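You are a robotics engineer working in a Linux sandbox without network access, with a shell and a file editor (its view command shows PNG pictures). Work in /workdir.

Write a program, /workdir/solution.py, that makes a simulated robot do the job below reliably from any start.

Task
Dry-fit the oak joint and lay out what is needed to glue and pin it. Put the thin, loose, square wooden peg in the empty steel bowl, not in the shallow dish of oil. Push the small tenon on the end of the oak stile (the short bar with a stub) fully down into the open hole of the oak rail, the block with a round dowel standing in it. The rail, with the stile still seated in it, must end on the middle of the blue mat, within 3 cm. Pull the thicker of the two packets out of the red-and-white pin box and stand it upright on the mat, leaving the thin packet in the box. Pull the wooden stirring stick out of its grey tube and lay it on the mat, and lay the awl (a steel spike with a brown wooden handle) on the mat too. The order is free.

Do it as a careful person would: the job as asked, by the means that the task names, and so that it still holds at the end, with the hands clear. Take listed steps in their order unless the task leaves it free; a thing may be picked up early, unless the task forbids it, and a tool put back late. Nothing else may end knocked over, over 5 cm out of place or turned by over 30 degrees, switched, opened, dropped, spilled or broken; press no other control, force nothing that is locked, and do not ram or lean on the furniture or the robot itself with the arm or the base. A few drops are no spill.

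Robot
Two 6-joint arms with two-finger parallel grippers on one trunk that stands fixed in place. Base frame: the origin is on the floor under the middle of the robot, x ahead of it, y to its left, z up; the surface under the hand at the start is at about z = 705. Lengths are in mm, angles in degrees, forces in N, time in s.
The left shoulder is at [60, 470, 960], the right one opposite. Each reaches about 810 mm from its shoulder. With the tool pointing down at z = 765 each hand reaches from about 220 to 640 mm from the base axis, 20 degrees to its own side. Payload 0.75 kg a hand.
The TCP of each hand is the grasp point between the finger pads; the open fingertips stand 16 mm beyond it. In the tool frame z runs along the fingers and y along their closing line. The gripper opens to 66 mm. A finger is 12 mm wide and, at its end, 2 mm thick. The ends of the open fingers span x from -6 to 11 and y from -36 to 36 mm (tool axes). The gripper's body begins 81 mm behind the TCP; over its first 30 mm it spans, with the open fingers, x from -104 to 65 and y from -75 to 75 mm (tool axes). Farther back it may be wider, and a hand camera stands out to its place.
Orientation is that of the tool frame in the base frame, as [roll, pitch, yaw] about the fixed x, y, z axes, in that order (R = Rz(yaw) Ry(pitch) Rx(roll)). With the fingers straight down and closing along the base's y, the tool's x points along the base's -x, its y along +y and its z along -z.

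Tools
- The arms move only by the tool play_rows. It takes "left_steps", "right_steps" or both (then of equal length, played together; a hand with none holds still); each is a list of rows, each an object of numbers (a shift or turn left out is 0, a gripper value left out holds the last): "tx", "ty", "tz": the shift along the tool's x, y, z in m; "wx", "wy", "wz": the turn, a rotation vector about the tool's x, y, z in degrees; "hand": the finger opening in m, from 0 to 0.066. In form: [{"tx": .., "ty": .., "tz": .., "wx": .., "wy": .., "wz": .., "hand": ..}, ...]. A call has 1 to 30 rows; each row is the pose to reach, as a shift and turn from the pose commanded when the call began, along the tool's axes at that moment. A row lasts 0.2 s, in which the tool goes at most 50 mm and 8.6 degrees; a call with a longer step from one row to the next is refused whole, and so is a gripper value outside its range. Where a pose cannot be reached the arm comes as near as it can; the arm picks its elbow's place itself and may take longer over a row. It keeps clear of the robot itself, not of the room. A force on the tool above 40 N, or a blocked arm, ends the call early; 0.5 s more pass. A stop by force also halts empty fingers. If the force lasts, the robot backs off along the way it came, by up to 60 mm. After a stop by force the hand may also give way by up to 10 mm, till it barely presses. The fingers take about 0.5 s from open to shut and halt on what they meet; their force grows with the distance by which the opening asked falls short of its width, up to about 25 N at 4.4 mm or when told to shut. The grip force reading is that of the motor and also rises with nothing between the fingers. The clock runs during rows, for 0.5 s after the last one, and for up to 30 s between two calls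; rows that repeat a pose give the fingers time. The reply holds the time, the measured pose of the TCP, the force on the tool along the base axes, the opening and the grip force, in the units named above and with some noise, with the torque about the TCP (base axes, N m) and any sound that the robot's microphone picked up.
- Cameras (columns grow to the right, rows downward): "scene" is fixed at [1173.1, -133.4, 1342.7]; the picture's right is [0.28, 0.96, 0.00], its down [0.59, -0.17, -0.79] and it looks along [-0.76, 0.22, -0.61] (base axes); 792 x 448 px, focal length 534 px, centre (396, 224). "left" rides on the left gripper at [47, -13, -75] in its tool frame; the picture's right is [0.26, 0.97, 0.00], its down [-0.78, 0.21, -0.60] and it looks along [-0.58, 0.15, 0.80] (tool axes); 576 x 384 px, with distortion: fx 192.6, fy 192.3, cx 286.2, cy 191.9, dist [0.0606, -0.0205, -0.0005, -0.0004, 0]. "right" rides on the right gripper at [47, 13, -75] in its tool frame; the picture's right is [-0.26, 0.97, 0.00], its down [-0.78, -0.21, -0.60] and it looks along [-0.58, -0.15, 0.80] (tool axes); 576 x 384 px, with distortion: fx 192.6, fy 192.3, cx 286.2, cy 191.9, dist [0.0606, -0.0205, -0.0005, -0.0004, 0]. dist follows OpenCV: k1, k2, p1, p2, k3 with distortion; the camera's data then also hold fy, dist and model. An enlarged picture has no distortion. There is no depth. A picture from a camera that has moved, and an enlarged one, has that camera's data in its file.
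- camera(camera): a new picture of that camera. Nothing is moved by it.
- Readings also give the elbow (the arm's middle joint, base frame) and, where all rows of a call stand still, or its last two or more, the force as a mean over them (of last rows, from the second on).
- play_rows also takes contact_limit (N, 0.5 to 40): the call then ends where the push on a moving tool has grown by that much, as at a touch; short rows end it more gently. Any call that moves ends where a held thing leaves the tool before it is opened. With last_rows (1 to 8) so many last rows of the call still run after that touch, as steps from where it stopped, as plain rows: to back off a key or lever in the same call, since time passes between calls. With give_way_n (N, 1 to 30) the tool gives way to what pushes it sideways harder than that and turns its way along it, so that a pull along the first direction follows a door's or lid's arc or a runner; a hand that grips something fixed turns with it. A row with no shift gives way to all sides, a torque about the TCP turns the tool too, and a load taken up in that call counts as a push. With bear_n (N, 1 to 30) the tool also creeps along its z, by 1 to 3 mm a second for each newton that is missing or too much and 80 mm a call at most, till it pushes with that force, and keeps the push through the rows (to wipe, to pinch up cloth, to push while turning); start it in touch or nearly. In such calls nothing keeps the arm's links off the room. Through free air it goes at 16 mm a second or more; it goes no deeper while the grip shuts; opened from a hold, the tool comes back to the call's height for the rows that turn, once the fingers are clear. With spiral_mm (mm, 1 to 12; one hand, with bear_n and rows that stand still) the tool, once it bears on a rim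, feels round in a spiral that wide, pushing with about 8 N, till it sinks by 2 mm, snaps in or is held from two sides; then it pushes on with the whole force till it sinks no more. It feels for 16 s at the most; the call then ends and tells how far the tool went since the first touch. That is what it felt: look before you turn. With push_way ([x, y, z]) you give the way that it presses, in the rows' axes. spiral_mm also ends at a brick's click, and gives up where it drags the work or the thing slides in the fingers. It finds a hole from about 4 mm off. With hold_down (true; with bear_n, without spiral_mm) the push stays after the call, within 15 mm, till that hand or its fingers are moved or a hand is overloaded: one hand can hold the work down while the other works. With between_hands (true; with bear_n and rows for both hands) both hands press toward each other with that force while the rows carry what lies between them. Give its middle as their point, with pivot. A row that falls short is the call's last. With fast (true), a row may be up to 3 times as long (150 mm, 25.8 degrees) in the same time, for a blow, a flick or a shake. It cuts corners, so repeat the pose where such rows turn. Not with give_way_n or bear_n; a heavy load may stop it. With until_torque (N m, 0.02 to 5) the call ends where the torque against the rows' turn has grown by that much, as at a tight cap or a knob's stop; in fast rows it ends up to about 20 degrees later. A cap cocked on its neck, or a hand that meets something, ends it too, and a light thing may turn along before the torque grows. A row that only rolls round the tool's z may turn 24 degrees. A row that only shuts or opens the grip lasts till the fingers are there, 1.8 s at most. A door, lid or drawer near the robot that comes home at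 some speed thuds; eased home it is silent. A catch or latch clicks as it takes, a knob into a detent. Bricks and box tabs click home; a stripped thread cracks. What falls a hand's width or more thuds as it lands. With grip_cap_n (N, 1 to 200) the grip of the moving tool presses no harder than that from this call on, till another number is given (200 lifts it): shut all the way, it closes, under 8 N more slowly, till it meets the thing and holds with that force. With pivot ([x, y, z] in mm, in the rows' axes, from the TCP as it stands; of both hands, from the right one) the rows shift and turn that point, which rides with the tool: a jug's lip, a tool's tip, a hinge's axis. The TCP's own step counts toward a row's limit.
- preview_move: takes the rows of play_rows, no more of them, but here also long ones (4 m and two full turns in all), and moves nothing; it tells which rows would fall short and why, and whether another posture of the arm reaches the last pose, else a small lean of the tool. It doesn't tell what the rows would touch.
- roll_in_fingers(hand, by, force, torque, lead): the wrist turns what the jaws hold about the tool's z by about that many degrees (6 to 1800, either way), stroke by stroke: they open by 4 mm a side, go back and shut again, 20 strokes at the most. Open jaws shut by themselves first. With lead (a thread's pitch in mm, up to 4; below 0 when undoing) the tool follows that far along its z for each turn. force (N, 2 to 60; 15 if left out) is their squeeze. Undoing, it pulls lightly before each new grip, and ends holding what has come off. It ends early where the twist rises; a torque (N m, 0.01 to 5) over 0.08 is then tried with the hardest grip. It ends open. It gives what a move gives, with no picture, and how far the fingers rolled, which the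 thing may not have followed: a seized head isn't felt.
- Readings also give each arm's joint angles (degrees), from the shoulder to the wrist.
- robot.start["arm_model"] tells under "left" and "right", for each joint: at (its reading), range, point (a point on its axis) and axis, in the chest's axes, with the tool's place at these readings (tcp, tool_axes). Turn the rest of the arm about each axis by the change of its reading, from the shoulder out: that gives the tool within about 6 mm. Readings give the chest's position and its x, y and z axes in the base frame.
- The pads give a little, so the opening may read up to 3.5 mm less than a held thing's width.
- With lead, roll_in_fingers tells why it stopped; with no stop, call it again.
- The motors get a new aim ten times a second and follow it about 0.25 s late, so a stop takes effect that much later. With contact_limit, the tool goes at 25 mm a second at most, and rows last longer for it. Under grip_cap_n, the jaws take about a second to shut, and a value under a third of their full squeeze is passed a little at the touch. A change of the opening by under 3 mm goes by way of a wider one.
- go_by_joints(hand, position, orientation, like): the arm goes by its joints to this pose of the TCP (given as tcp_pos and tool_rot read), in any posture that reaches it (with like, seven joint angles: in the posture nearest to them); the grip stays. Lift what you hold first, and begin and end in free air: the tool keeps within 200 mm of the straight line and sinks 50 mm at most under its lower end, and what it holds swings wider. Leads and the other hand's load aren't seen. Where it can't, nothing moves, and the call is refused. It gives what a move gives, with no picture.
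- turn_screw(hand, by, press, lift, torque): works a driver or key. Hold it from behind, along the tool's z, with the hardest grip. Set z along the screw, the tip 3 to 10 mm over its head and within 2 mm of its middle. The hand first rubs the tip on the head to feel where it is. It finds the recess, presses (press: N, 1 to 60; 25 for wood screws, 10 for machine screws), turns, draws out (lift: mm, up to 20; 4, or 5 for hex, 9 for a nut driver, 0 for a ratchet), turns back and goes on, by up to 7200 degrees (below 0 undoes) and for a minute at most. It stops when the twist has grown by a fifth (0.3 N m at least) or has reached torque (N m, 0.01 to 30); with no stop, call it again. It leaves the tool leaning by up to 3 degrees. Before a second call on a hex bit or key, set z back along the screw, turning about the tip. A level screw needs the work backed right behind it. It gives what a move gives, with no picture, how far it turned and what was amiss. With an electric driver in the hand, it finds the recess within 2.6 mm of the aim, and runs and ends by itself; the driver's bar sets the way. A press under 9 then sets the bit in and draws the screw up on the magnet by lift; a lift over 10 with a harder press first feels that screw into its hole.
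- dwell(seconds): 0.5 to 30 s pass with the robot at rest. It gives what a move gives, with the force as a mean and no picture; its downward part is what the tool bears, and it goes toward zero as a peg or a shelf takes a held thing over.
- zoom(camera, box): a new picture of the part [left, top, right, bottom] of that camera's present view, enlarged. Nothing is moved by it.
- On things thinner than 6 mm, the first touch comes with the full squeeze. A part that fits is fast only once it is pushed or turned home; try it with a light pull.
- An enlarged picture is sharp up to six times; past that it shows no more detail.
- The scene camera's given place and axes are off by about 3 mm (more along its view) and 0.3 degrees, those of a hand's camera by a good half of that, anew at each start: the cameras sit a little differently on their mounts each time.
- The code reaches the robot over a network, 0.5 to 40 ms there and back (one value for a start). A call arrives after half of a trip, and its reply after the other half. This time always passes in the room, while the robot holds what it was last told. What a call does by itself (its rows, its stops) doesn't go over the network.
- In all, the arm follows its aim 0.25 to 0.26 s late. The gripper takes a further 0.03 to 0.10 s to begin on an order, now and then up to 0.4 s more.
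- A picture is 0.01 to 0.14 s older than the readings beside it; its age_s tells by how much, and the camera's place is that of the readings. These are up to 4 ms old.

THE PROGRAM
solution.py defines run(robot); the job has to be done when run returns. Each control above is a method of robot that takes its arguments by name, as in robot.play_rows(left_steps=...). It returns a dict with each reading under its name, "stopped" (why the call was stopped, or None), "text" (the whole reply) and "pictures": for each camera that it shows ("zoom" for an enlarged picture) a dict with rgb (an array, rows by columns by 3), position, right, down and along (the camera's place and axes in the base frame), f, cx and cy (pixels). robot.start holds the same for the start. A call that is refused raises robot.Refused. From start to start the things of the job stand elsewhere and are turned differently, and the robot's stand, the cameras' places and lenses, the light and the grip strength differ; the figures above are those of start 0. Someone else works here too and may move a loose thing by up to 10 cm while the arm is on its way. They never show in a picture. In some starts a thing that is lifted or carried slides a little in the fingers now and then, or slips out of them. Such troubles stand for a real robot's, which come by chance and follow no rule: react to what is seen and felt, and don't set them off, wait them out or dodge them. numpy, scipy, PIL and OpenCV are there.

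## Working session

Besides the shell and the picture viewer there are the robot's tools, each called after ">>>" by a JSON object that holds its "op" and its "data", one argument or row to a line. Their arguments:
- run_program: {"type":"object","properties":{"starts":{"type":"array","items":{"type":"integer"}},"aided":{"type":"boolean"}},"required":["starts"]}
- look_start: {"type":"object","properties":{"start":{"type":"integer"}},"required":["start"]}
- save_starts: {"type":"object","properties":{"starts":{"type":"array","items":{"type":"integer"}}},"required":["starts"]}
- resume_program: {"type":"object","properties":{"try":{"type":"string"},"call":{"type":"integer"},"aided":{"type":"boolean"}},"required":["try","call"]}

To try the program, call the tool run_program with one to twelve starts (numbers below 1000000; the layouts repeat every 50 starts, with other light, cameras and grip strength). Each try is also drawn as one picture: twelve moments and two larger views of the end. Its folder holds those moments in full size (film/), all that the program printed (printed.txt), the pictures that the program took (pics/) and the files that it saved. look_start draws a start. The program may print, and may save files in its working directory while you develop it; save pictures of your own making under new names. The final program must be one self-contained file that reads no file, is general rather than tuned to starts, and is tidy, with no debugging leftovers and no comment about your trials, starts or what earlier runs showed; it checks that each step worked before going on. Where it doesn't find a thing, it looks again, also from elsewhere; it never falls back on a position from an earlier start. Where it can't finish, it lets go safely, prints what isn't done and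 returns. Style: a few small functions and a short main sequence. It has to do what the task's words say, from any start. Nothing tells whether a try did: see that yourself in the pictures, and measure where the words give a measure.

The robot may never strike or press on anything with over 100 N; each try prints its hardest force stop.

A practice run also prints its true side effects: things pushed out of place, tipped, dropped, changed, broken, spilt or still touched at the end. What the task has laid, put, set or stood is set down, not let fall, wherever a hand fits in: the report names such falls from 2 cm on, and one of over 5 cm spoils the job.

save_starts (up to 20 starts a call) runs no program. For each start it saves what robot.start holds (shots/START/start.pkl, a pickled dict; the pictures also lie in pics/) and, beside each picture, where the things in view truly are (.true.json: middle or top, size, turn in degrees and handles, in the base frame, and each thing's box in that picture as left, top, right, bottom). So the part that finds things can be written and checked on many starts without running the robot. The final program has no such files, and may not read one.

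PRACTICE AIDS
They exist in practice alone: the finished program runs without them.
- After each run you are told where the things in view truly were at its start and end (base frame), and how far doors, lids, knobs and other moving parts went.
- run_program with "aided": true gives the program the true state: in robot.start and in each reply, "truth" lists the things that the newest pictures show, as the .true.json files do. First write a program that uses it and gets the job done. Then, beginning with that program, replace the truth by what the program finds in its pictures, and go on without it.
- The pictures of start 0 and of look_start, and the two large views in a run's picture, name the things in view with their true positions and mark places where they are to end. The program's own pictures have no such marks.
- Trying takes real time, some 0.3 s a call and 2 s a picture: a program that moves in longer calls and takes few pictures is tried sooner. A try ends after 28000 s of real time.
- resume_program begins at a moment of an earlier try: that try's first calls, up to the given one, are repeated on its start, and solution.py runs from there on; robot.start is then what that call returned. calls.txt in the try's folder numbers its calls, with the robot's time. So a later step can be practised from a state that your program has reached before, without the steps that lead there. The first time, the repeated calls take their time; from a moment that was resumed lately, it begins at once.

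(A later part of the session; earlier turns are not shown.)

>>> {"op": "run_program", "data": {
  "starts": [66,67,106,109],
  "aided": true
}}

```text
start 66: the program ran to its end; ended at 630 s after 355 calls; force stops 0; side effects: none; picture: runs/018_start66/film.png
truly, at the start (base frame, mm): square oak peg middle [439.0, -64.0, 750.0], turned -86.0 degrees; steel parts dish middle [354.0, 256.0, 728.0], turned 86.0 degrees; tenoned oak stile middle [372.0, -180.0, 720.0], turned -90.0 degrees; rail mortise top [450.0, -75.0, 717.0], turned -90.0 degrees; dowelled oak rail middle [450.0, -35.0, 725.0], turned -90.0 degrees; top side of the mat top [630.0, -110.0, 709.0], turned -90.0 degrees; thick pin packet middle [628.0, 164.0, 752.0], turned -90.0 degrees; stirring stick middle [485.0, 290.0, 808.0], turned -90.0 degrees; marking awl middle [656.0, 347.0, 725.0], turned 23.0 degrees; stick holder middle [470.0, 290.0, 760.0], turned -90.0 degrees; tight dowel middle [450.0, 5.0, 761.0], slid to 0.0 (shut 0.0, open 20.0); thin pin packet middle [660.0, 125.0, 763.0], turned -90.0 degrees; panel pin box middle [640.0, 150.0, 742.0], turned -90.0 degrees
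truly, at the end (base frame, mm): square oak peg middle [355.0, 256.0, 717.0], turned 61.0 degrees; steel parts dish middle [355.0, 256.0, 728.0], turned 86.0 degrees; tenoned oak stile middle [594.0, -120.0, 781.0], turned 105.0 degrees; rail mortise top [593.0, -121.0, 721.0], turned -165.0 degrees; dowelled oak rail middle [632.0, -111.0, 729.0], turned -165.0 degrees; top side of the mat top [630.0, -110.0, 709.0], turned -90.0 degrees; thick pin packet middle [590.0, -10.0, 752.0], turned -135.0 degrees; stirring stick middle [631.0, -200.0, 712.0], turned -60.0 degrees; marking awl middle [653.0, -238.0, 729.0], turned 104.0 degrees; stick holder middle [471.0, 290.0, 760.0], turned -90.0 degrees
truly, parts that move: tight dowel slides from 0 (shut) to 20 (open) mm: 0 at the start, 0 to 0 on the way, 0 at the end; abrasives drawer slides from 0 (shut) to 380 (open) mm: 0 at the start, 0 to 0 on the way, 0 at the end; tapes drawer slides from 0 (shut) to 380 (open) mm: 0 at the start, 0 to 0 on the way, 0 at the end; sander switch turns from -12 (shut) to 12 (open) degrees: -12 at the start, -12 to -12 on the way, -12 at the end; moisture meter key slides from 0 (shut) to 2 (open) mm: -0 at the start, -0 to -0 on the way, -0 at the end
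calls 355 sim 629.6 cpu 276

start 67: the program ran to its end; ended at 613 s after 336 calls; force stops 0; side effects: none; picture: runs/018_start67/film.png
truly, at the start (base frame, mm): square oak peg middle [309.0, -34.0, 750.0], turned -86.0 degrees; steel parts dish middle [301.0, 145.0, 728.0], turned 3.0 degrees; tenoned oak stile middle [272.0, -180.0, 720.0], turned -90.0 degrees; rail mortise top [320.0, -45.0, 717.0], turned -90.0 degrees; dowelled oak rail middle [320.0, -5.0, 725.0], turned -90.0 degrees; top side of the mat top [530.0, -110.0, 709.0], turned -90.0 degrees; thick pin packet middle [528.0, 164.0, 752.0], turned -90.0 degrees; stirring stick middle [385.0, 290.0, 808.0], turned -90.0 degrees; marking awl middle [642.0, 231.0, 725.0], turned -2.0 degrees; tight dowel middle [320.0, 35.0, 761.0], slid to 0.0 (shut 0.0, open 20.0); stick holder middle [370.0, 290.0, 760.0], turned -90.0 degrees; non-slip mat middle [530.0, -110.0, 707.0], turned -90.0 degrees; thin pin packet middle [560.0, 125.0, 763.0], turned -90.0 degrees; panel pin box middle [540.0, 150.0, 742.0], turned -90.0 degrees
truly, at the end (base frame, mm): square oak peg middle [300.0, 143.0, 717.0], turned -149.0 degrees; steel parts dish middle [301.0, 145.0, 728.0], turned 3.0 degrees; tenoned oak stile middle [512.0, -142.0, 781.0], turned 61.0 degrees; rail mortise top [512.0, -143.0, 721.0], turned -120.0 degrees; dowelled oak rail middle [532.0, -108.0, 729.0], turned -120.0 degrees; top side of the mat top [530.0, -110.0, 709.0], turned -90.0 degrees; thick pin packet middle [559.0, -221.0, 752.0], turned -60.0 degrees; stirring stick middle [455.0, -91.0, 712.0], turned 0.0 degrees; marking awl middle [514.0, 20.0, 728.0], turned 73.0 degrees; stick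 holder middle [370.0, 290.0, 760.0], turned -90.0 degrees
truly, parts that move: tight dowel slides from 0 (shut) to 20 (open) mm: 0 at the start, 0 to 0 on the way, 0 at the end; abrasives drawer slides from 0 (shut) to 380 (open) mm: 0 at the start, 0 to 0 on the way, 0 at the end; sander switch turns from -12 (shut) to 12 (open) degrees: -12 at the start, -12 to -12 on the way, -12 at the end; moisture meter key slides from 0 (shut) to 2 (open) mm: -0 at the start, -0 to -0 on the way, -0 at the end
calls 336 sim 612.8 cpu 296

start 106: the program ran to its end; ended at 554 s after 318 calls; force stops 0; side effects: none; picture: runs/018_start106/film.png
truly, at the start (base frame, mm): square oak peg middle [412.0, -155.0, 750.0], turned -86.0 degrees; steel parts dish middle [395.0, 34.0, 728.0], turned -3.0 degrees; tenoned oak stile middle [323.0, -280.0, 720.0], turned -90.0 degrees; rail mortise top [423.0, -166.0, 717.0], turned -90.0 degrees; dowelled oak rail middle [423.0, -126.0, 725.0], turned -90.0 degrees; top side of the mat top [580.0, -210.0, 709.0], turned -90.0 degrees; thick pin packet middle [578.0, 64.0, 752.0], turned -90.0 degrees; stirring stick middle [435.0, 190.0, 808.0], turned -90.0 degrees; marking awl middle [544.0, 270.0, 725.0], turned -80.0 degrees; tight dowel middle [423.0, -86.0, 761.0], slid to 0.0 (shut 0.0, open 20.0); non-slip mat middle [580.0, -210.0, 707.0], turned -90.0 degrees; stick holder middle [420.0, 190.0, 760.0], turned -90.0 degrees; thin pin packet middle [610.0, 25.0, 763.0], turned -90.0 degrees; panel pin box middle [590.0, 50.0, 742.0], turned -90.0 degrees; glue brush middle [670.0, -510.0, 713.0], turned 8.0 degrees
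truly, at the end (base frame, mm): square oak peg middle [389.0, 36.0, 717.0], turned -31.0 degrees; steel parts dish middle [388.0, 36.0, 728.0], turned -3.0 degrees; tenoned oak stile middle [562.0, -242.0, 781.0], turned 60.0 degrees; rail mortise top [561.0, -243.0, 721.0], turned -120.0 degrees; dowelled oak rail middle [581.0, -209.0, 729.0], turned -120.0 degrees; top side of the mat top [580.0, -210.0, 709.0], turned -90.0 degrees; thick pin packet middle [531.0, -109.0, 752.0], turned -150.0 degrees; stirring stick middle [503.0, -240.0, 712.0], turned 0.0 degrees; marking awl middle [605.0, -330.0, 728.0], turned 92.0 degrees; stick holder middle [420.0, 190.0, 760.0], turned -90.0 degrees
truly, parts that move: tight dowel slides from 0 (shut) to 20 (open) mm: 0 at the start, 0 to 0 on the way, 0 at the end; abrasives drawer slides from 0 (shut) to 380 (open) mm: 0 at the start, 0 to 0 on the way, 0 at the end; tapes drawer slides from 0 (shut) to 380 (open) mm: 0 at the start, 0 to 0 on the way, 0 at the end; sander switch turns from -12 (shut) to 12 (open) degrees: -12 at the start, -12 to -12 on the way, -12 at the end; moisture meter key slides from 0 (shut) to 2 (open) mm: -0 at the start, -0 to -0 on the way, -0 at the end
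calls 318 sim 553.5 cpu 267

start 109: the program ran to its end; ended at 528 s after 305 calls; force stops 0; side effects: none; picture: runs/018_start109/film.png
truly, at the start (base frame, mm): square oak peg middle [261.0, -86.0, 750.0], turned -86.0 degrees; steel parts dish middle [343.0, 133.0, 728.0], turned -96.0 degrees; tenoned oak stile middle [322.0, -180.0, 720.0], turned -90.0 degrees; rail mortise top [272.0, -97.0, 717.0], turned -90.0 degrees; dowelled oak rail middle [272.0, -57.0, 725.0], turned -90.0 degrees; top side of the mat top [580.0, -110.0, 709.0], turned -90.0 degrees; thick pin packet middle [578.0, 164.0, 752.0], turned -90.0 degrees; stirring stick middle [435.0, 290.0, 808.0], turned -90.0 degrees; marking awl middle [673.0, 364.0, 725.0], turned -136.0 degrees; stick holder middle [420.0, 290.0, 760.0], turned -90.0 degrees; tight dowel middle [272.0, -17.0, 761.0], slid to 0.0 (shut 0.0, open 20.0); thin pin packet middle [610.0, 125.0, 763.0], turned -90.0 degrees; panel pin box middle [590.0, 150.0, 742.0], turned -90.0 degrees; non-slip mat middle [580.0, -110.0, 707.0], turned -90.0 degrees
truly, at the end (base frame, mm): square oak peg middle [343.0, 132.0, 717.0], turned 150.0 degrees; steel parts dish middle [343.0, 132.0, 728.0], turned -96.0 degrees; tenoned oak stile middle [561.0, -144.0, 781.0], turned 150.0 degrees; rail mortise top [559.0, -145.0, 721.0], turned -120.0 degrees; dowelled oak rail middle [580.0, -110.0, 729.0], turned -120.0 degrees; top side of the mat top [579.0, -111.0, 709.0], turned -91.0 degrees; thick pin packet middle [520.0, -10.0, 752.0], turned -166.0 degrees; stirring stick middle [610.0, -170.0, 712.0], turned -30.0 degrees; marking awl middle [510.0, -191.0, 729.0], turned 16.0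 degrees; stick holder middle [420.0, 290.0, 760.0], turned -90.0 degrees
truly, parts that move: tight dowel slides from 0 (shut) to 20 (open) mm: 0 at the start, 0 to 0 on the way, 0 at the end; abrasives drawer slides from 0 (shut) to 380 (open) mm: 0 at the start, 0 to 0 on the way, 0 at the end; tapes drawer slides from 0 (shut) to 380 (open) mm: 0 at the start, 0 to 0 on the way, 0 at the end; sander switch turns from -12 (shut) to 12 (open) degrees: -12 at the start, -12 to -12 on the way, -12 at the end; moisture meter key slides from 0 (shut) to 2 (open) mm: -0 at the start, -0 to -0 on the way, -0 at the end
calls 305 sim 527.5 cpu 241
```

```bash
cd /workdir; for r in runs/018*; do echo == $r; grep -h "PRINT\|PECK F\|DOUBTED\|GRIP\|PLACE" $r/dbg.txt | cut -c1-170; grep -c ALIGN $r/dbg.txt; done
```

```text
== runs/018_start106
[18 59s] GRIP peg right w 10 grace 0 [ 411.8 -156.1  767.4] lean 15 toward 4 x -176 q [ 45.   35.1 100.  -16.8  36.6  57.5] site [ 0.5 -0.  17.3] 0.2s
[37 93s] PLACE peg True 1 [396.2  32.6 719. ] -120 hand [395.2  31.2 732.8] lean 13 toward 60 x -120 0.0s
[52 119s] GRIP rail right w 60 grace 0 [ 424.  -124.   734.8] lean 15 toward 90 x -90 q [ 38.5  44.5  88.5  19.4  40.7 -62.7] site [3.3 0.  9.3] 0.6s
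[68 143s] PLACE rail True 1 [ 581.3 -211.2  729. ] 60 hand [ 583.1 -207.7  737.8] lean 15 toward 59 x -120 0.1s
[83 166s] GRIP stile right w 40 grace 0 [ 311.8 -281.5  728.9] lean 22 toward 0 x -180 q [ 46.2  26.4 138.8 -94.2  18.2 141.6] site [-11.4   0.    8.9] 0.1s
[102 191s] PLACE stile True 1 [ 561.7 -244.9  781.7] 160 hand [ 553.8 -240.6  792.7] lean 68 toward -30 x -30 0.0s
[137 241s] GRIP packet left w 44 grace 0 [549.2  63.3 802. ] lean 52 toward -0 x 179 q [ 52.1  53.4  71.4 -74.1  40.7  99.7] site [-29.8   0.   50.1] 0.8s
[157 277s] PLACE packet True 1 [ 531.5 -111.5  752. ] -60 hand [516.4 -85.4 801.3] lean 53 toward -60 x 120 0.2s
[173 302s] GRIP stick left w 16 grace 0 [422.4 190.4 845.5] lean 51 toward -14 x -7 q [  50.4   20.6  126.4 -117.    29.9  -36.6] site [-35.9  -0.  -18.2] 0.7s
[178 314s] PRINT the stick has moved
[178 314s] GRIP stick left w 16 grace 0 [427.  187.8 870.9] lean 51 toward 4 x 3 q [ 55.5  21.5 116.9 -84.4  42.8 -59.1] site [-60.9  -0.  -18.2] 0.6s
[194 338s] PLACE stick False 1 [ 350. -150.  708.] -60 hand [320.3 -98.6 726.4] lean 30 toward -60 x 119 0.3s
[210 365s] GRIP stick right w 16 grace 0 [ 386.2 -212.1  723. ] lean 0 toward -25 x -60 q [ 37.9  38.9 102.5   0.3  40.6 -78.9] site [71.  0. 15.] 0.4s
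[228 397s] PLACE stick True 1 [ 501.5 -241.1  716. ] -90 hand [ 500.8 -313.7  731.3] lean 5 toward 50 x -90 0.1s
[243 419s] GRIP awl left w 37 grace 0 [503.4 263.6 729.5] lean 13 toward -24 x -169 q [26.5 42.  96.1 -4.6 29.4 35.3] site [-42.5   0.8   6.2] 2.9s
[258 447s] PLACE awl False 3 [ 320.  -120.   720.1] -90 hand [319.6 -78.8 726.8] lean 13 toward -56 x 88 2.0s
[274 478s] GRIP awl right w 37 grace 0 [331. -84. 728.] lean 12 toward 87 x -93 q [ 51.6  41.4  96.5  12.8  35.2 -42.8] site [-38.3   0.    5.3] 1.1s
[296 516s] PLACE awl True 1 [ 600.7 -332.   724.1] 180 hand [ 638.8 -331.9  730.4] lean 11 toward -1 x 180 0.3s
[318 554s] PRINT calls 318 sim 553.5 cpu 267
4
== runs/018_start109
[18 55s] GRIP peg right w 10 grace 0 [250.2 -91.2 768.3] lean 30 toward -175 x 5 q [  52.9   45.5   84.5   23.2   72.6 -149.9] site [ 4.1  0.  18.2] 0.3s
[34 86s] PLACE peg True 1 [337.7 128.5 719. ] 60 hand [338.8 131.1 736.2] lean 30 toward 60 x -120 0.0s
[50 114s] GRIP rail right w 60 grace 0 [266.1 -58.9 735.2] lean 23 toward 91 x -90 q [ 57.4  36.8 108.4  38.7  19.9 -74.2] site [2.7 0.  9.9] 0.6s
[65 136s] PLACE rail True 1 [ 575.5 -114.   729. ] 60 hand [ 577.3 -110.7  738.2] lean 22 toward 60 x -119 0.1s
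[80 160s] GRIP stile right w 40 grace 0 [ 306.3 -184.9  728.8] lean 23 toward 0 x -180 q [ 58.3  31.6 123.1 -55.5  23.1 102.5] site [-11.4   0.    8.9] 0.1s
[99 185s] PLACE stile True 1 [ 556.6 -147.8  781.6] 179 hand [ 551.4 -157.4  792.3] lean 67 toward 60 x 60 0.0s
[131 231s] GRIP packet left w 44 grace 0 [545.  160.4 803.1] lean 30 toward 0 x -180 q [ 38.3  41.8  82.6 -32.4  35.1  55.9] site [-28.2   0.   51.2] 0.9s
[148 264s] PLACE packet True 1 [515.6 -13.6 752. ] -75 hand [508.2  12.8 802.7] lean 30 toward -75 x 105 0.2s
[164 289s] GRIP stick left w 16 grace 0 [416.8 287.5 845.6] lean 51 toward -4 x -3 q [  39.5   13.8  139.9 -122.7   31.8  -33.7] site [-35.9  -0.  -18.2] 0.8s
[179 317s] PLACE stick False 1 [320. -90. 708.] -90 hand [319.5 -56.8 725.8] lean 29 toward -89 x 91 0.4s
[195 342s] GRIP stick right w 16 grace 0 [ 322.1 -162.9  724.2] lean 7 toward 91 x -89 q [ 46.3  35.3 110.7  11.2  29.4 -60.7] site [73.1  0.  16.3] 0.3s
[215 374s] PLACE stick True 1 [ 606.3 -173.5  716. ] -120 hand [ 570.2 -236.2  730.9] lean 8 toward 58 x -120 0.1s
[230 397s] GRIP awl left w 37 grace 0 [645.4 383.5 728.8] lean 13 toward -12 x 132 q [  7.5  58.1  61.3   1.5  46.8 -46.1] site [-32.5  -0.8   6.2] 2.4s
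[249 427s] PLACE awl False 1 [350.  -30.  720.1] -30 hand [322.7 -13.5 727.9] lean 13 toward -64 x 152 0.9s
[265 457s] GRIP awl right w 37 grace 0 [323.2 -17.1 727.5] lean 8 toward 35 x 149 q [60.5 49.4 78.7 -4.4 44.9 86.8] site [-31.7  -0.7   5.2] 0.7s
[282 488s] PLACE awl True 1 [ 505.7 -193.9  724.1] 105 hand [ 513.1 -224.4  730.2] lean 8 toward 38 x -74 0.3s
[305 528s] PRINT calls 305 sim 527.5 cpu 241
6
== runs/018_start66
[18 59s] GRIP peg right w 10 grace 0 [440.2 -64.3 766.5] lean 8 toward 4 x -176 q [49.1 50.  68.4 -5.5 56.1 49. ] site [ 8.1  0.  16.3] 0.5s
[38 96s] PLACE peg False 3 [350.  30. 710.] -90 hand [350.2  21.7 722.6] lean 7 toward 92 x -90 0.4s
[54 125s] GRIP peg left w 10 grace 0 [350.6  27.3 724.9] lean 0 toward 14 x 90 q [ 57.8  54.2  69.3  -1.6  56.8 -31.8] site [ 4.  0. 15.] 0.1s
[72 159s] PLACE peg True 1 [365.3 256.7 719. ] -30 hand [368.6 254.8 733.2] lean 0 toward -144 x 150 0.0s
[87 185s] GRIP rail right w 60 grace 0 [458.9 -33.4 735.7] lean 38 toward 90 x -90 q [ 38.7  53.2  78.7  54.3  34.7 -91.6] site [ 1.8  0.  10.2] 0.6s
[106 217s] PLACE rail True 1 [ 639.1 -111.8  729. ] 15 hand [ 640.7 -111.3  738.9] lean 37 toward 15 x -165 0.1s
[122 243s] GRIP stile right w 40 grace 0 [ 366.8 -180.1  729.2] lean 30 toward -1 x 180 q [ 55.1  34.5 120.1 -73.2  24.5 124.1] site [-12.7   0.    9.2] 0.1s
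[137 266s] PLACE stile True 1 [ 602.  -121.6  781.7] 135 hand [ 595.3 -123.5  794.1] lean 60 toward 14 x 14 0.0s
[170 316s] GRIP packet left w 44 grace 0 [611.2 163.  802.4] lean 45 toward -0 x 180 q [ 38.6  48.3  77.5 -61.9  28.9  85.6] site [-27.1   0.   50.8] 0.8s
[191 353s] PLACE packet True 1 [598.8 -11.2 752. ] -45 hand [579.6   8.  801.4] lean 45 toward -46 x 135 0.2s
[207 377s] GRIP stick left w 16 grace 0 [482.  287.7 846.2] lean 50 toward 2 x -2 q [  36.9   19.5  127.3 -110.2   28.7  -45.3] site [-35.9  -0.  -18.2] 0.8s
[226 410s] PLACE stick False 1 [410. -90. 708.] -60 hand [392.  -59.1 727.2] lean 30 toward -60 x 120 0.3s
[242 435s] GRIP stick right w 16 grace 0 [ 438.9 -139.   725.2] lean 15 toward 120 x -60 q [ 35.4  48.3  83.1  20.5  48.6 -97. ] site [55.5 -0.  17.3] 0.2s
[262 470s] PLACE stick True 1 [ 638.1 -200.8  716. ] -150 hand [ 589.2 -228.7  732.8] lean 15 toward 30 x -151 0.1s
[278 496s] GRIP awl left w 37 grace 0 [677.1 312.2 732. ] lean 19 toward -15 x 111 q [ 15.5  62.   53.8  -2.5  44.8 -52.4] site [-37.8   2.4   9. ] 2.6s
[296 530s] PLACE awl False 1 [410.   30.  720.1] 180 hand [447.4  29.8 731.6] lean 13 toward -0 x 180 0.8s
[312 558s] GRIP awl right w 37 grace 0 [443.3  25.8 733.4] lean 35 toward 11 x 175 q [ 60.5  59.8  63.2 -40.7  40.4  91.4] site [-33.1   1.5  11.1] 0.6s
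[332 593s] PLACE awl True 1 [ 657.9 -241.   724.1] -165 hand [ 689.9 -233.8  737.4] lean 35 toward 25 x -170 0.3s
[355 630s] PRINT calls 355 sim 629.6 cpu 276
5
== runs/018_start67
[18 61s] GRIP peg left w 10 grace 0 [314.1 -34.  765.1] lean 0 toward 146 x -176 q [63.2 58.  52.7 -1.6 71.4 66.1] site [-4.  0. 15.] 0.2s
[34 86s] PLACE peg True 1 [303.1 143.9 719. ] 120 hand [305.7 139.5 733. ] lean 0 toward -155 x 120 0.0s
[49 113s] GRIP rail right w 60 grace 0 [321.6  -2.1 734.6] lean 15 toward 90 x -90 q [ 58.   48.1  82.5  11.6  37.9 -37.8] site [3.3 0.  9.3] 0.7s
[65 143s] PLACE rail True 1 [ 531.5 -111.4  729. ] 60 hand [ 533.4 -108.   737. ] lean 15 toward 59 x -120 0.1s
[80 166s] GRIP stile right w 40 grace 0 [ 266.6 -180.5  726. ] lean 7 toward 180 x 180 q [ 51.4  33.3 115.2   7.8  37.   47.5] site [-7.1  0.   6.2] 0.2s
[98 190s] PLACE stile False 1 [ 350. -180.  720.] 120 hand [ 352.7 -184.5  729.3] lean 7 toward -62 x -60 0.2s
[114 220s] GRIP stile right w 40 grace 0 [ 359.6 -190.3  729.1] lean 38 toward 120 x -60 q [  26.3   42.3  106.9   51.4   48.8 -131.9] site [-14.    0.    9.2] 0.1s
[130 247s] PLACE stile True 1 [ 511.9 -145.6  781.9] 0 hand [ 503.1 -140.6  795. ] lean 53 toward -30 x -30 0.0s
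[162 293s] PRINT no arm can take the packet
[163 301s] PRINT no arm can take the packet
[163 301s] PRINT no arm can take the packet
[163 301s] PRINT no arm can take the packet
[163 301s] GRIP stick left w 16 grace 0 [388.7 289.5 885.2] lean 51 toward -0 x 1 q [ 46.    3.6 141.2 -99.2  35.7 -48.2] site [-76.9  -0.  -11.2] 0.5s
[183 350s] PLACE stick True 1 [452.1 -91.4 720. ] -90 hand [452.  -12.5 731.2] lean 29 toward -89 x 90 0.1s
[199 374s] GRIP awl left w 15 grace 0 [640.6 240.6 734.8] lean 31 toward -63 x 81 q [  14.9   61.5   57.5   31.5   46.1 -101.8] site [ 9.3  4.4 15.3] 2.1s
[218 409s] PRINT the fingers missed the awl
[219 410s] GRIP awl left w 15 grace 0 [641.4 248.1 728.3] lean 41 toward -60 x -106 q [12.2 60.2 66.4 53.  38.7 52.7] site [17.5  4.2  9.3] 0.8s
[237 437s] PLACE awl True 1 [512.3  18.8 724.1] 165 hand [494.3  22.3 731.9] lean 35 toward -2 x -20 0.3s
[263 488s] GRIP packet left w 44 grace 0 [502.3 162.9 803.2] lean 30 toward 1 x 180 q [ 42.1  37.3  91.2 -38.4  36.1  68.8] site [-28.2   0.   51.2] 1.2s
[279 520s] PLACE packet False 1 [350. -60. 748.] -30 hand [326.7 -46.8 799.1] lean 30 toward -30 x 150 0.6s
[294 544s] GRIP packet right w 44 grace 0 [351.5 -60.6 779.2] lean 8 toward -30 x 150 q [ 57.8  43.6  79.3 -10.6  57.7  96.4] site [ 3.2  0.  31.3] 0.5s
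[314 577s] PLACE packet True 1 [ 561.6 -221.5  752. ] 30 hand [ 567.8 -217.9  783.3] lean 4 toward 19 x -150 0.2s
[336 613s] PRINT calls 336 sim 612.8 cpu 296
15
```

View /workdir/runs/018_start66/film.png

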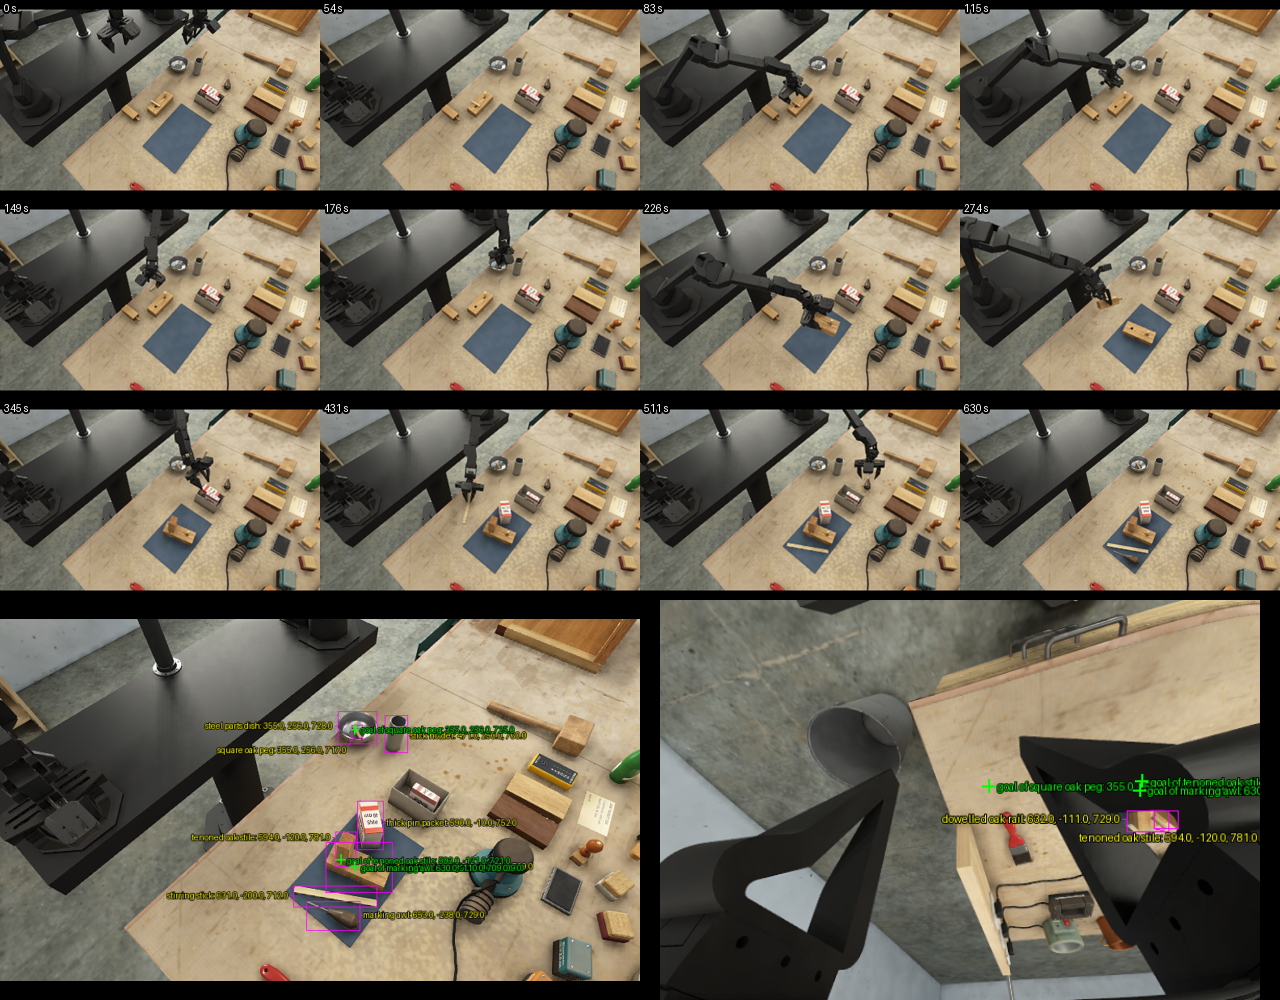

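```bash
cd /workdir; sed -n 1,60p runs/018_start67/dbg.txt | cut -c1-260; grep -n "packet\|packe" runs/018_start67/dbg.txt | grep -v look | cut -c1-200; cat dev/lgx.sh; cat dev/sh.py
```

```text
[3 5s]     travel left miss [-1.5 -1.   0. ] [-0.1  0.   0.2] at [ 298.5  469.  1040. ] lead [-0.3 -1.  -0.   0.   0.1 -0.5] F [11.9, -1.5, 3.6] 
[5 10s]     travel right miss [-0.1  1.3  0.1] [ 0.1 -0.1 -0.3] at [ 299.9 -468.7 1040.1] lead [-0.4 -1.4  0.3 -0.1  0.1 -0.6] F [12.6, 0.8, 3.4] 
[10 11s] look 7 scene f778 0.4s 
[10 11s] look 8 scene f943 0.4s 
[10 11s] look 9 scene f893 0.4s 
[10 11s] look 10 scene f842 0.4s 
[10 11s]   best mat 0.95 [ 531.4 -111.2  707. ] 90 2.5s [ 1.4 -1.2  0. ]
[10 11s]   best rail 0.80 [321.5  -5.5 725. ] 90 4.1s [ 1.5 -0.5  0. ]
[10 11s]   best stile 0.19 [321.7 -45.5 778.1] 101 1.1s [ 49.7 134.5  58.1]
[10 11s]   best stile 0.80 [ 272.4 -180.2  720. ] -0 2.8s [ 0.4 -0.2  0. ]
[10 11s]   best bowl 0.87 [303.1 144.2 728. ] -2 1.0s [ 2.1 -0.8  0. ]
[10 11s]   best box 0.72 [542.1 150.2 742.5] -0 4.8s [2.1 0.2 0.5]
[10 11s]   best packet 0.51 [566.5 146.7 751.9] 0 1.1s [ 38.5 -17.3  -0.1]
[10 11s]   best thin packet 0.77 [561.9 125.2 762.9] -0 1.2s [ 1.9  0.2 -0.1]
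[10 11s]   best tube 0.82 [372.6 289.2 760. ] -1 1.3s [ 2.6 -0.8  0. ]
[10 11s]   best stick 0.45 [385.9 294.2 808. ] 174 1.0s [0.9 4.2 0. ]
[10 11s]   best stick 0.50 [813.  368.1 708. ] -178 2.2s [ 428.    78.1 -100. ]
[10 11s]   best awl 0.68 [643.5 230.7 720.1] 87 2.5s [ 1.5 -0.3 -0.9]
[10 11s]   best peg 0.64 [310.  -34.2 750. ] -175 1.6s [ 1.  -0.2 -0. ]
[10 11s]   best peg 0.16 [286.9 166.7 717.7] 31 0.7s [-22.1 200.7 -32.3]
[11 44s]     travel right miss [ 2.3 -1.3  0.1] [0.1 0.4 0. ] at [ 342.3 -171.3 1010.1] lead [ 0.4  0.1 -1.   0.1  0.   0.3] F [-7.9, -8.5, -2.1] 
[13 44s]   ALIGN right [-7.9  3.6 -8.   1.3  3.3 -1.6]   0.31->0.79 0.7s
[13 44s] look 12 right f193 2.4s mat:0.95/0.82[ 1.5 -1.3  0.1] rail:0.62/0.92[ 1.  -0.1  0.1] stile:0.49/0.77[ 0.7 -0.1 -0. ] bowl:0.92/0.51[ 2.3 -1.  -0. ] tube:0.85/0.20[ 2.5 -0.3  0. ]
[13 44s] look 13 right f395 2.4s mat:0.97/0.57[ 1.5 -1.3  0.1] rail:0.61/0.69[ 1.  -0.1  0.1] stile:0.51/0.77[ 0.7 -0.1 -0. ] peg:0.63/1.00[ 0.8 -0.   0. ]
[13 44s]   best stick 0.41 [387.1 287.1 807.5] 177 1.4s [ 2.1 -2.9 -0.5]
[13 44s]   best stick 0.50 [812.9 368.9 708. ] 3 3.7s [ 427.9   78.9 -100. ]
[14 56s]     travel right miss [ 0.1  0.  -1.4] [ 0.1 -0.1 -0.2] at [ 300.1 -470.  1038.6] lead [-0.  -1.5  0.  -0.3  0.3 -0.2] F [12.8, 1.5, 3.6] 
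[16 61s]     travel left miss [1.8 0.4 2. ] [-0.   0.1  0. ] at [ 381.8  170.4 1032. ] lead [ 0.3 -0.3 -0.2  0.2 -0.2  0.3] F [-12.1, 12.4, -8.8] 
[18 61s]   ALIGN left [-11.6  -1.3 -13.   -0.4  -0.6  -1.6]   0.26->0.69 1.0s
[18 61s] look 17 left f193 2.7s mat:0.96/0.71[ 1.4 -1.2 -0. ] rail:0.80/0.47[ 1.4 -0.3  0.1] bowl:0.91/0.58[ 2.2 -0.7 -0.1] box:0.68/0.74[ 2.3 -0.8  0.5] packe:0.16/0.66[ 38.6 -15.6   0. ] thin :0.28/0.50[ 2.  -0.8 -0. ] tube:0.75/1.00[ 2.6 -0.3 -0. ] awl:0.41
[18 61s] look 18 left f395 2.7s mat:0.96/0.36[ 1.4 -1.2 -0. ] rail:0.83/0.44[ 1.4 -0.3  0.1] bowl:0.96/0.57[ 2.2 -0.7 -0.1] box:0.81/0.71[ 2.3 -0.8  0.5] packe:0.22/0.65[ 38.6 -15.6   0. ] thin :0.64/0.41[ 2.  -0.8 -0. ] tube:0.70/1.00[ 2.6 -0.3 -0. ] peg:0.47
[18 61s]   best stick 0.56 [387.9 289.  807.5] -177 1.8s [ 2.9 -1.  -0.5]
[18 61s] GRIP peg left w 10 grace 0 [314.1 -34.  765.1] lean 0 toward 146 x -176 q [63.2 58.  52.7 -1.6 71.4 66.1] site [-4.  0. 15.] 0.2s
[19 70s]     travel left miss [-1.3 -0.1 -2.5] [-0.1 -0.2 -0.1] at [312.9 -34.2 817.7] lead [ 0.1 -0.4 -0.4 -0.3  0.3  0.2] F [3.4, -5.0, 5.0] 
[22 70s] look 20 left f193 3.3s mat:0.97/0.34[ 1.6 -1.4 -0. ] rail:0.90/0.66[ 1.5 -0.4  0.3] stile:0.67/0.47[ 0.9 -0.4 -0.1] bowl:0.80/0.58[ 2.1 -1.  -0.2] peg:0.82/1.00[ 1.3 -0.3  0.2]
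[22 70s] look 21 scene f2814 3.3s rail:0.87/0.65[ 1.5 -0.4  0.3] bowl:0.75/0.18[ 2.1 -1.  -0.2] peg:0.66/0.81[ 1.3 -0.3  0.2]
[22 70s] look 22 left f396 3.3s rail:0.92/0.70[ 1.5 -0.4  0.3] peg:0.83/1.00[ 1.3 -0.3  0.2]
[23 75s]     slide left miss [-0.8  1.6 -3.9] [ 0.7 -0.1 -0.1] at [313.6 -32.6 789.3] lead [-0.2 -1.   0.4 -0.1 -0.7  0.2] F [-5.9, 11.3, 5.0] 
[25 75s] look 24 scene f2814 2.3s rail:0.81/0.51[ 1.3 -0.5  0.3] bowl:0.70/0.28[ 2.1 -1.2 -0.2] peg:0.57/0.65[ 1.2 -0.5  0.2]
[25 75s] look 25 left f395 2.3s rail:0.88/0.65[ 1.3 -0.5  0.3] peg:0.79/1.00[ 1.2 -0.5  0.2]
[29 82s]     settle left miss [ 0.8 -0.6  0.3] [ 0.1  0.  -0. ] at [315.  -35.  793.5] lead [-0.3 -0.8 -0.2  0.1 -0.2 -0.3] F [-13.4, 24.5, 1.6] 
[30 84s]     slide left miss [1.3 0.  0.6] [-0.1  0.1 -0. ] at [315.5 -34.3 765.7] lead [-0.1 -0.5  0.3  0.1 -0.3  0.1] F [2.2, -6.4, 4.6] 
[30 84s]     settle left miss [1.3 0.  0.6] [-0.1  0.1 -0. ] at [315.5 -34.3 765.7] lead [-0.1 -0.5  0.3  0.1 -0.3  0.1] F [2.2, -6.4, 4.6] 
[31 85s]     fingers 0 -> 9.4
[32 86s]     slide left miss [ 0.3 -1.7  4. ] [-0.5  0.3  0. ] at [315.9 -35.8 819.3] lead [-0.1 -3.  -0.8  0.   0.4  0. ] F [0.6, -1.9, -7.1] 
[34 86s] look 33 scene f2802 2.2s rail:0.91/0.49[ 1.3 -0.4  0.3] peg:0.55/0.42[ 1.8 -0.1  1.4]
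[34 86s] look 34 left f334 2.2s rail:0.88/0.70[ 1.3 -0.4  0.3] bowl:0.68/0.37[ 2.1 -1.1 -0.2] peg:0.72/0.45[ 1.8 -0.1  1.4]
[34 86s] PLACE peg True 1 [303.1 143.9 719. ] 120 hand [305.7 139.5 733. ] lean 0 toward -155 x 120 0.0s
[35 94s]     travel left miss [-1.2  0.9 -0.8] [0.1 0.  0.5] at [304.5 140.4 787.2] lead [-0.2 -0.1 -0.1 -0.1 -0.1 -0.4] F [2.7, -1.9, 5.0] 
[37 94s] look 36 scene f2802 2.2s bowl:0.87/0.74[ 2.5 -0.8 -0.2] tube:0.76/0.37[ 2.7 -0.3  0. ]
[37 94s] look 37 left f295 2.2s bowl:0.96/0.57[ 2.5 -0.8 -0.2] peg:0.74/0.45[ 2.7 -1.1  1.6]
[40 94s] look 38 left f193 2.9s bowl:0.95/0.54[ 2.5 -0.7 -0.2] awl:0.45/0.59[ 2.3 -0.3 -0.9] peg:0.73/0.43[ 2.2 -0.7  1.6]
[40 94s] look 39 scene f2185 2.9s rail:0.75/0.45[ 1.5 -0.4  0.4] bowl:0.84/0.73[ 2.5 -0.7 -0.2] box:0.70/0.19[ 2.5 -0.8  0.5] tube:0.84/0.68[ 2.7 -0.3  0. ]
[40 94s] look 40 left f285 2.9s bowl:0.92/0.56[ 2.5 -0.7 -0.2] peg:0.71/0.45[ 2.2 -0.7  1.6]
[41 102s]     slide left miss [ 0.6 -1.5  1. ] [-0.   0.2 -0.1] at [306.8 138.7 748. ] lead [-0.3 -0.1 -0.6  0.1 -0.4 -0.2] F [-8.1, 9.3, 6.2] 
[43 102s] look 42 scene f2802 2.4s rail:0.67/0.32[ 1.5 -0.4  0.4] bowl:0.81/0.45[ 2.6 -0.7 -0.2] tube:0.60/0.20[ 2.7 -0.3  0. ]
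[43 102s] look 43 left f295 2.4s bowl:0.97/0.35[ 2.6 -0.7 -0.2] peg:0.66/0.45[ 3.1 -0.9  0.7]
[44 107s]     slide left miss [ 2.7 -1.2  3.2] [ 0.1  0.5 -0.1] at [308.9 139.  735.3] lead [-0.1  0.3 -0.7  0.2 -0.5 -0. ] F [-9.4, 11.6, 12.0] 
[45 110s]     fingers 26 -> 25.9
[46 111s]     slide left miss [ 2.4 -2.   3.6] [-0.1  0.6  0.1] at [312.  137.9 794.1] lead [-0.  -2.4 -0.5 -0.4  0.2  0.3] F [-3.1, 2.0, -8.6] 
13:[10 11s]   best packet 0.51 [566.5 146.7 751.9] 0 1.1s [ 38.5 -17.3  -0.1]
14:[10 11s]   best thin packet 0.77 [561.9 125.2 762.9] -0 1.2s [ 1.9  0.2 -0.1]
188:[162 293s] PRINT no arm can take the packet
190:[163 301s] PRINT no arm can take the packet
191:[163 301s] PRINT no arm can take the packet
192:[163 301s] PRINT no arm can take the packet
238:[203 383s]   best packet 0.70 [530.1 163.1 752. ] 0 0.5s [ 2.1 -0.9  0. ]
239:[203 383s]   track packet 0.39/0.69 [563.2 162.8 752. ] [35.2 -1.2  0. ]  0.9s
298:[263 488s]   best packet 0.78 [531.  162.5 752. ] -0 0.8s [ 3.  -1.5  0. ]
299:[263 488s]   track packet 0.77/1.50 [530.4 163.2 752. ] [ 2.4 -0.8  0. ]  1.2s
301:[263 488s] GRIP packet left w 44 grace 0 [502.3 162.9 803.2] lean 30 toward 1 x 180 q [ 42.1  37.3  91.2 -38.4  36.1  68.8] site [-28.2   0.   51.2] 1.2s
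316:[279 520s] PLACE packet False 1 [350. -60. 748.] -30 hand [326.7 -46.8 799.1] lean 30 toward -30 x 150 0.6s
332:[294 544s] GRIP packet right w 44 grace 0 [351.5 -60.6 779.2] lean 8 toward -30 x 150 q [ 57.8  43.6  79.3 -10.6  57.7  96.4] site [ 3.2  0.  31.3] 0.5s
348:[314 577s]   track packet 0.60/1.30 [347.6 -57.3 843.6] [-0.4  1.7 -1.4] inhand [  7.1   0.   31.3  -0.4 176.4  -1.1] 0.2s
349:[314 577s] PLACE packet True 1 [ 561.6 -221.5  752. ] 30 hand [ 567.8 -217.9  783.3] lean 4 toward 19 x -150 0.2s
353:[318 587s]   track packet 0.82/1.12 [ 563.1 -225.   803.9] [ 0.1 -1.   0.9] inhand [  3.1   0.3  31.6  -0.9 172.5  -0.4] 0.2s
#!/bin/bash
# run from to [filter]
awk -F'[][ ]' -v a=$2 -v b=$3 '$2>=a && $2<=b' /workdir/runs/$1/dbg.txt | grep -v "${4:-ZZZ}" | sed 's/\[ */[/g; s/  */ /g' | cut -c1-${5:-190}
import sys,glob
from tools import *
run=sys.argv[1]; ims=[]
for n in sys.argv[3:]:
    f=glob.glob(f'/workdir/runs/{run}/o{int(n):03d}_*.jpg')[0]; im=cv2.imread(f)[...,::-1]; im=cv2.resize(im,(int(im.shape[1]*384/im.shape[0]),384),interpolation=cv2.INTER_AREA)[:,:680].copy(); cv2.putText(im,n,(5,18),0,.6,(255,0,0),2); ims.append(im)
sheet(ims,int(sys.argv[2]))
```

```bash
cd /workdir/dev; cat tools.py; cat d24.py; ls ../runs; ls ../runs/*/log.pkl | wc -l
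```

```text
import json,pickle,cv2,numpy as np,glob,time
src=''.join(open(f).read() for f in sorted(glob.glob('/workdir/src/s[0-9]_*.py')))
open('/workdir/dev/S.py','w').write(src)
from S import *
np.set_printoptions(precision=1,suppress=True,linewidth=170)
exec(open('/workdir/dev/common.py').read())
def sheet(ims,cols,name='z.png'):
    h=max(i.shape[0] for i in ims);w=max(i.shape[1] for i in ims)
    S=np.zeros((h*((len(ims)+cols-1)//cols),w*cols,3),np.uint8)
    for k,i in enumerate(ims): S[k//cols*h:k//cols*h+i.shape[0],k%cols*w:k%cols*w+i.shape[1]]=i
    cv2.imwrite('/workdir/pics/'+name,S[...,::-1])
def start_truth(s):
    return truth_poses([t for c in('scene','left','right') for t in json.load(open(f'/workdir/shots/{s}/pics/000_{c}.true.json'))['things']])
class Fake:
    def __init__(s,n): s.start=pickle.load(open(f'/workdir/shots/{n}/start.pkl','rb'))
    def camera(s,camera): return {'pictures':{camera:s.start['pictures'][camera]}}
def plot(pts,title='',size=(440,300)):
    """pts: (x,y,colour)"""
    im=np.full((size[1],size[0],3),255,np.uint8); P=np.array([p[:2] for p in pts]); lo,hi=P.min(0),P.max(0); lo,hi=lo-.05*(hi-lo),hi+.05*(hi-lo)
    f=lambda x,y:(int(35+(x-lo[0])/(hi[0]-lo[0])*(size[0]-40)),int(size[1]-18-(y-lo[1])/(hi[1]-lo[1])*(size[1]-25)))
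    for a in(0,1):
        st=10**np.floor(np.log10((hi-lo)[a]/3)); st*=1 if (hi-lo)[a]/st<8 else 2 if (hi-lo)[a]/st<16 else 5
        for v in np.arange(np.ceil(lo[a]/st),hi[a]/st)*st:
            p,q=(f(v,lo[1]),f(v,hi[1])) if a==0 else (f(lo[0],v),f(hi[0],v)); cv2.line(im,p,q,(215,215,215)); cv2.putText(im,f'{v:.4g}',(p[0]-10,p[1]+13) if a==0 else (1,p[1]+4),0,.36,(0,0,0))
    for x,y,c in pts: cv2.circle(im,f(x,y),2,c,-1)
    cv2.putText(im,title,(45,14),0,.5,(0,120,0)); return im
def load_pic(run,n):
    f=glob.glob(f'/workdir/runs/{run}/pics/{n:03d}_*.png')[0]; d=json.load(open(f[:-4]+'.json')); d['rgb']=cv2.imread(f)[...,::-1].copy(); return d
class Replay:
    """feeds a recorded run to a World"""
    def __init__(s,run):
        d=f'/workdir/runs/{run}/'; s.log=pickle.load(open(d+'log.pkl','rb')); s.start=pickle.load(open(d+'start.pkl','rb')); s.truth=truth_poses(s.start.get('truth',[])); s.fresh={}
    def camera(s,**k): return s.now
    zoom=camera
    def looks(s,w):
        for n,k,kw,r in s.log:
            s.n=n
            if 'left_tcp_pos' in r:
                w.read(r)
            if r.get('pictures') and k in('camera','zoom'):
                s.now={'pictures':{c:dict(p,rgb=cv2.imdecode(p['rgb'],1)) for c,p in r['pictures'].items()}}; s.fresh=truth_poses(r.get('truth',[])); s.truth.update(s.fresh)
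                yield kw['camera']
def rgb_of(v): return (np.clip(cv2.cvtColor(v.lab/np.float32([1,1.5,1.5]),cv2.COLOR_Lab2RGB),0,1)*255).astype(np.uint8)
def crop(v,T,name,size=300,r=85,bodies=()):
    c,d=v.project(T[:3,3]); k=size/2/(r*v.focal[0]/d); M=np.array([[k,0,size/2-k*c[0]],[0,k,size/2-k*c[1]]]); im=cv2.warpAffine(rgb_of(v),M,(size,size),flags=cv2.INTER_CUBIC)
    if name:
        sh=SHAPES[name]; P=apply(T,sh.edge[sh.outline(apply(inv(T),v.pose[None,:3,3]))[0]]); P=P[v.first_hit([(sh,T),*bodies],P-v.pose[:3,3])>.995]
        for u in v.project(P)[0]: cv2.circle(im,tuple(np.round(M@np.r_[u,1]).astype(int)),0,(0,255,0),-1)
    return im
G1=[f'007_start{s}' for s in (1,2,3,6,7,9,13,18,19,32)]

def snap(run,pat):
    w=World.__new__(World); f=sorted(glob.glob(f'/workdir/runs/{run}/w{pat}*.pkl'))[-1]; w.__dict__.update(pickle.load(open(f,'rb'))); return w
def lean(T): return f'lean {np.degrees(np.arccos(-T[2,2])):.0f}>{np.degrees(np.arctan2(T[1,2],T[0,2])):.0f}'
class Tape:
    """plays back recorded replies in order"""
    Refused=KeyError
    def __init__(s,run):
        R=Replay(run); s.log,s.start,s.truth,s.n=R.log,R.start,dict(R.truth),0
    def __getattr__(s,k):
        def f(**kw):
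            pic=k in('camera','zoom')
            if not pic and s.log[s.n][1] in('camera','zoom'): return s.last
            while pic and s.log[s.n][1] not in('camera','zoom'): s.n+=1
            r=dict(s.log[s.n][3]); s.n+=1
            if r.get('pictures'): r['pictures']={c:dict(p,rgb=cv2.imdecode(p['rgb'],1)) for c,p in r['pictures'].items()}
            if not pic: s.last=r
            s.truth.update(truth_poses(r.get('truth') or []))
            return r
        return f
def surveyed(run):
    import S
    T=Tape(run); W=Worker(T); V=[]; old=W.world.look
    def look(*a): v=old(*a); V.extend(v); return v
    W.world.look=look; W.survey(2); return T,W.world,V
# replay with the hooks' log
import sys,os,shutil
os.chdir('/workdir/dev')
from tools import Tape,np,cv2
run=sys.argv[1]; gain=float(sys.argv[2]) if len(sys.argv)>2 else 1; stop=int(sys.argv[3]) if len(sys.argv)>3 else 9999
import glob
src=''.join(open(f).read() for f in sorted(glob.glob('/workdir/src/s[0-9]_*.py')))+open('hooks.py').read().replace('#COMMON',open('common.py').read())
T=Tape(run); d=f'/workdir/runs/R{run}'; shutil.rmtree(d,ignore_errors=True); os.makedirs(d); os.chdir(d)
def burn(r):
    if gain!=1 and r.get('pictures'): r['pictures']={c:dict(p,rgb=np.clip(p['rgb']*gain,0,255).astype(np.uint8)) for c,p in r['pictures'].items()}
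    return r
class G:
    start=burn(dict(T.start)); Refused=ZeroDivisionError
    def __getattr__(s,k):
        def f(**kw):
            if T.n>stop: raise SystemExit
            return burn(getattr(T,k)(**kw))
        return f
ns={'__name__':'sol'}; exec(compile(src,'sol','exec'),ns)
import re
pk=[(int(l[1:].split()[0]),'True' in l) for l in open(f'/workdir/runs/{run}/dbg.txt') if 'PECK' in l]
def peck(self,arm,aside):
    n,r=pk.pop(0)
    while T.n<n: self.world.read(self.world.robot.play_rows())
    return r
ns['Worker'].peck=peck
ns['_pickle']=type('P',(),{'dump':staticmethod(lambda *a:0)}); ns['run'](G())
003_start0
004_start0
005_start1
006_start0
007_start1
007_start13
007_start18
007_start19
007_start2
007_start3
007_start32
007_start6
007_start7
007_start9
008_start0
009_start0
010_start0
011_start0
011_start2
011_start5
012_start0
012_start18
012_start2
012_start5
013_start0
014_start0
014_start10
014_start13
014_start15
014_start18
014_start2
015_start18
015_start21
015_start30
015_start39
015_start5
015_start8
016_start51
016_start54
016_start56
016_start59
016_start66
016_start67
016_start82
016_start85
018_start106
018_start109
018_start66
018_start67
R016_start66
R016_start67
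47
```

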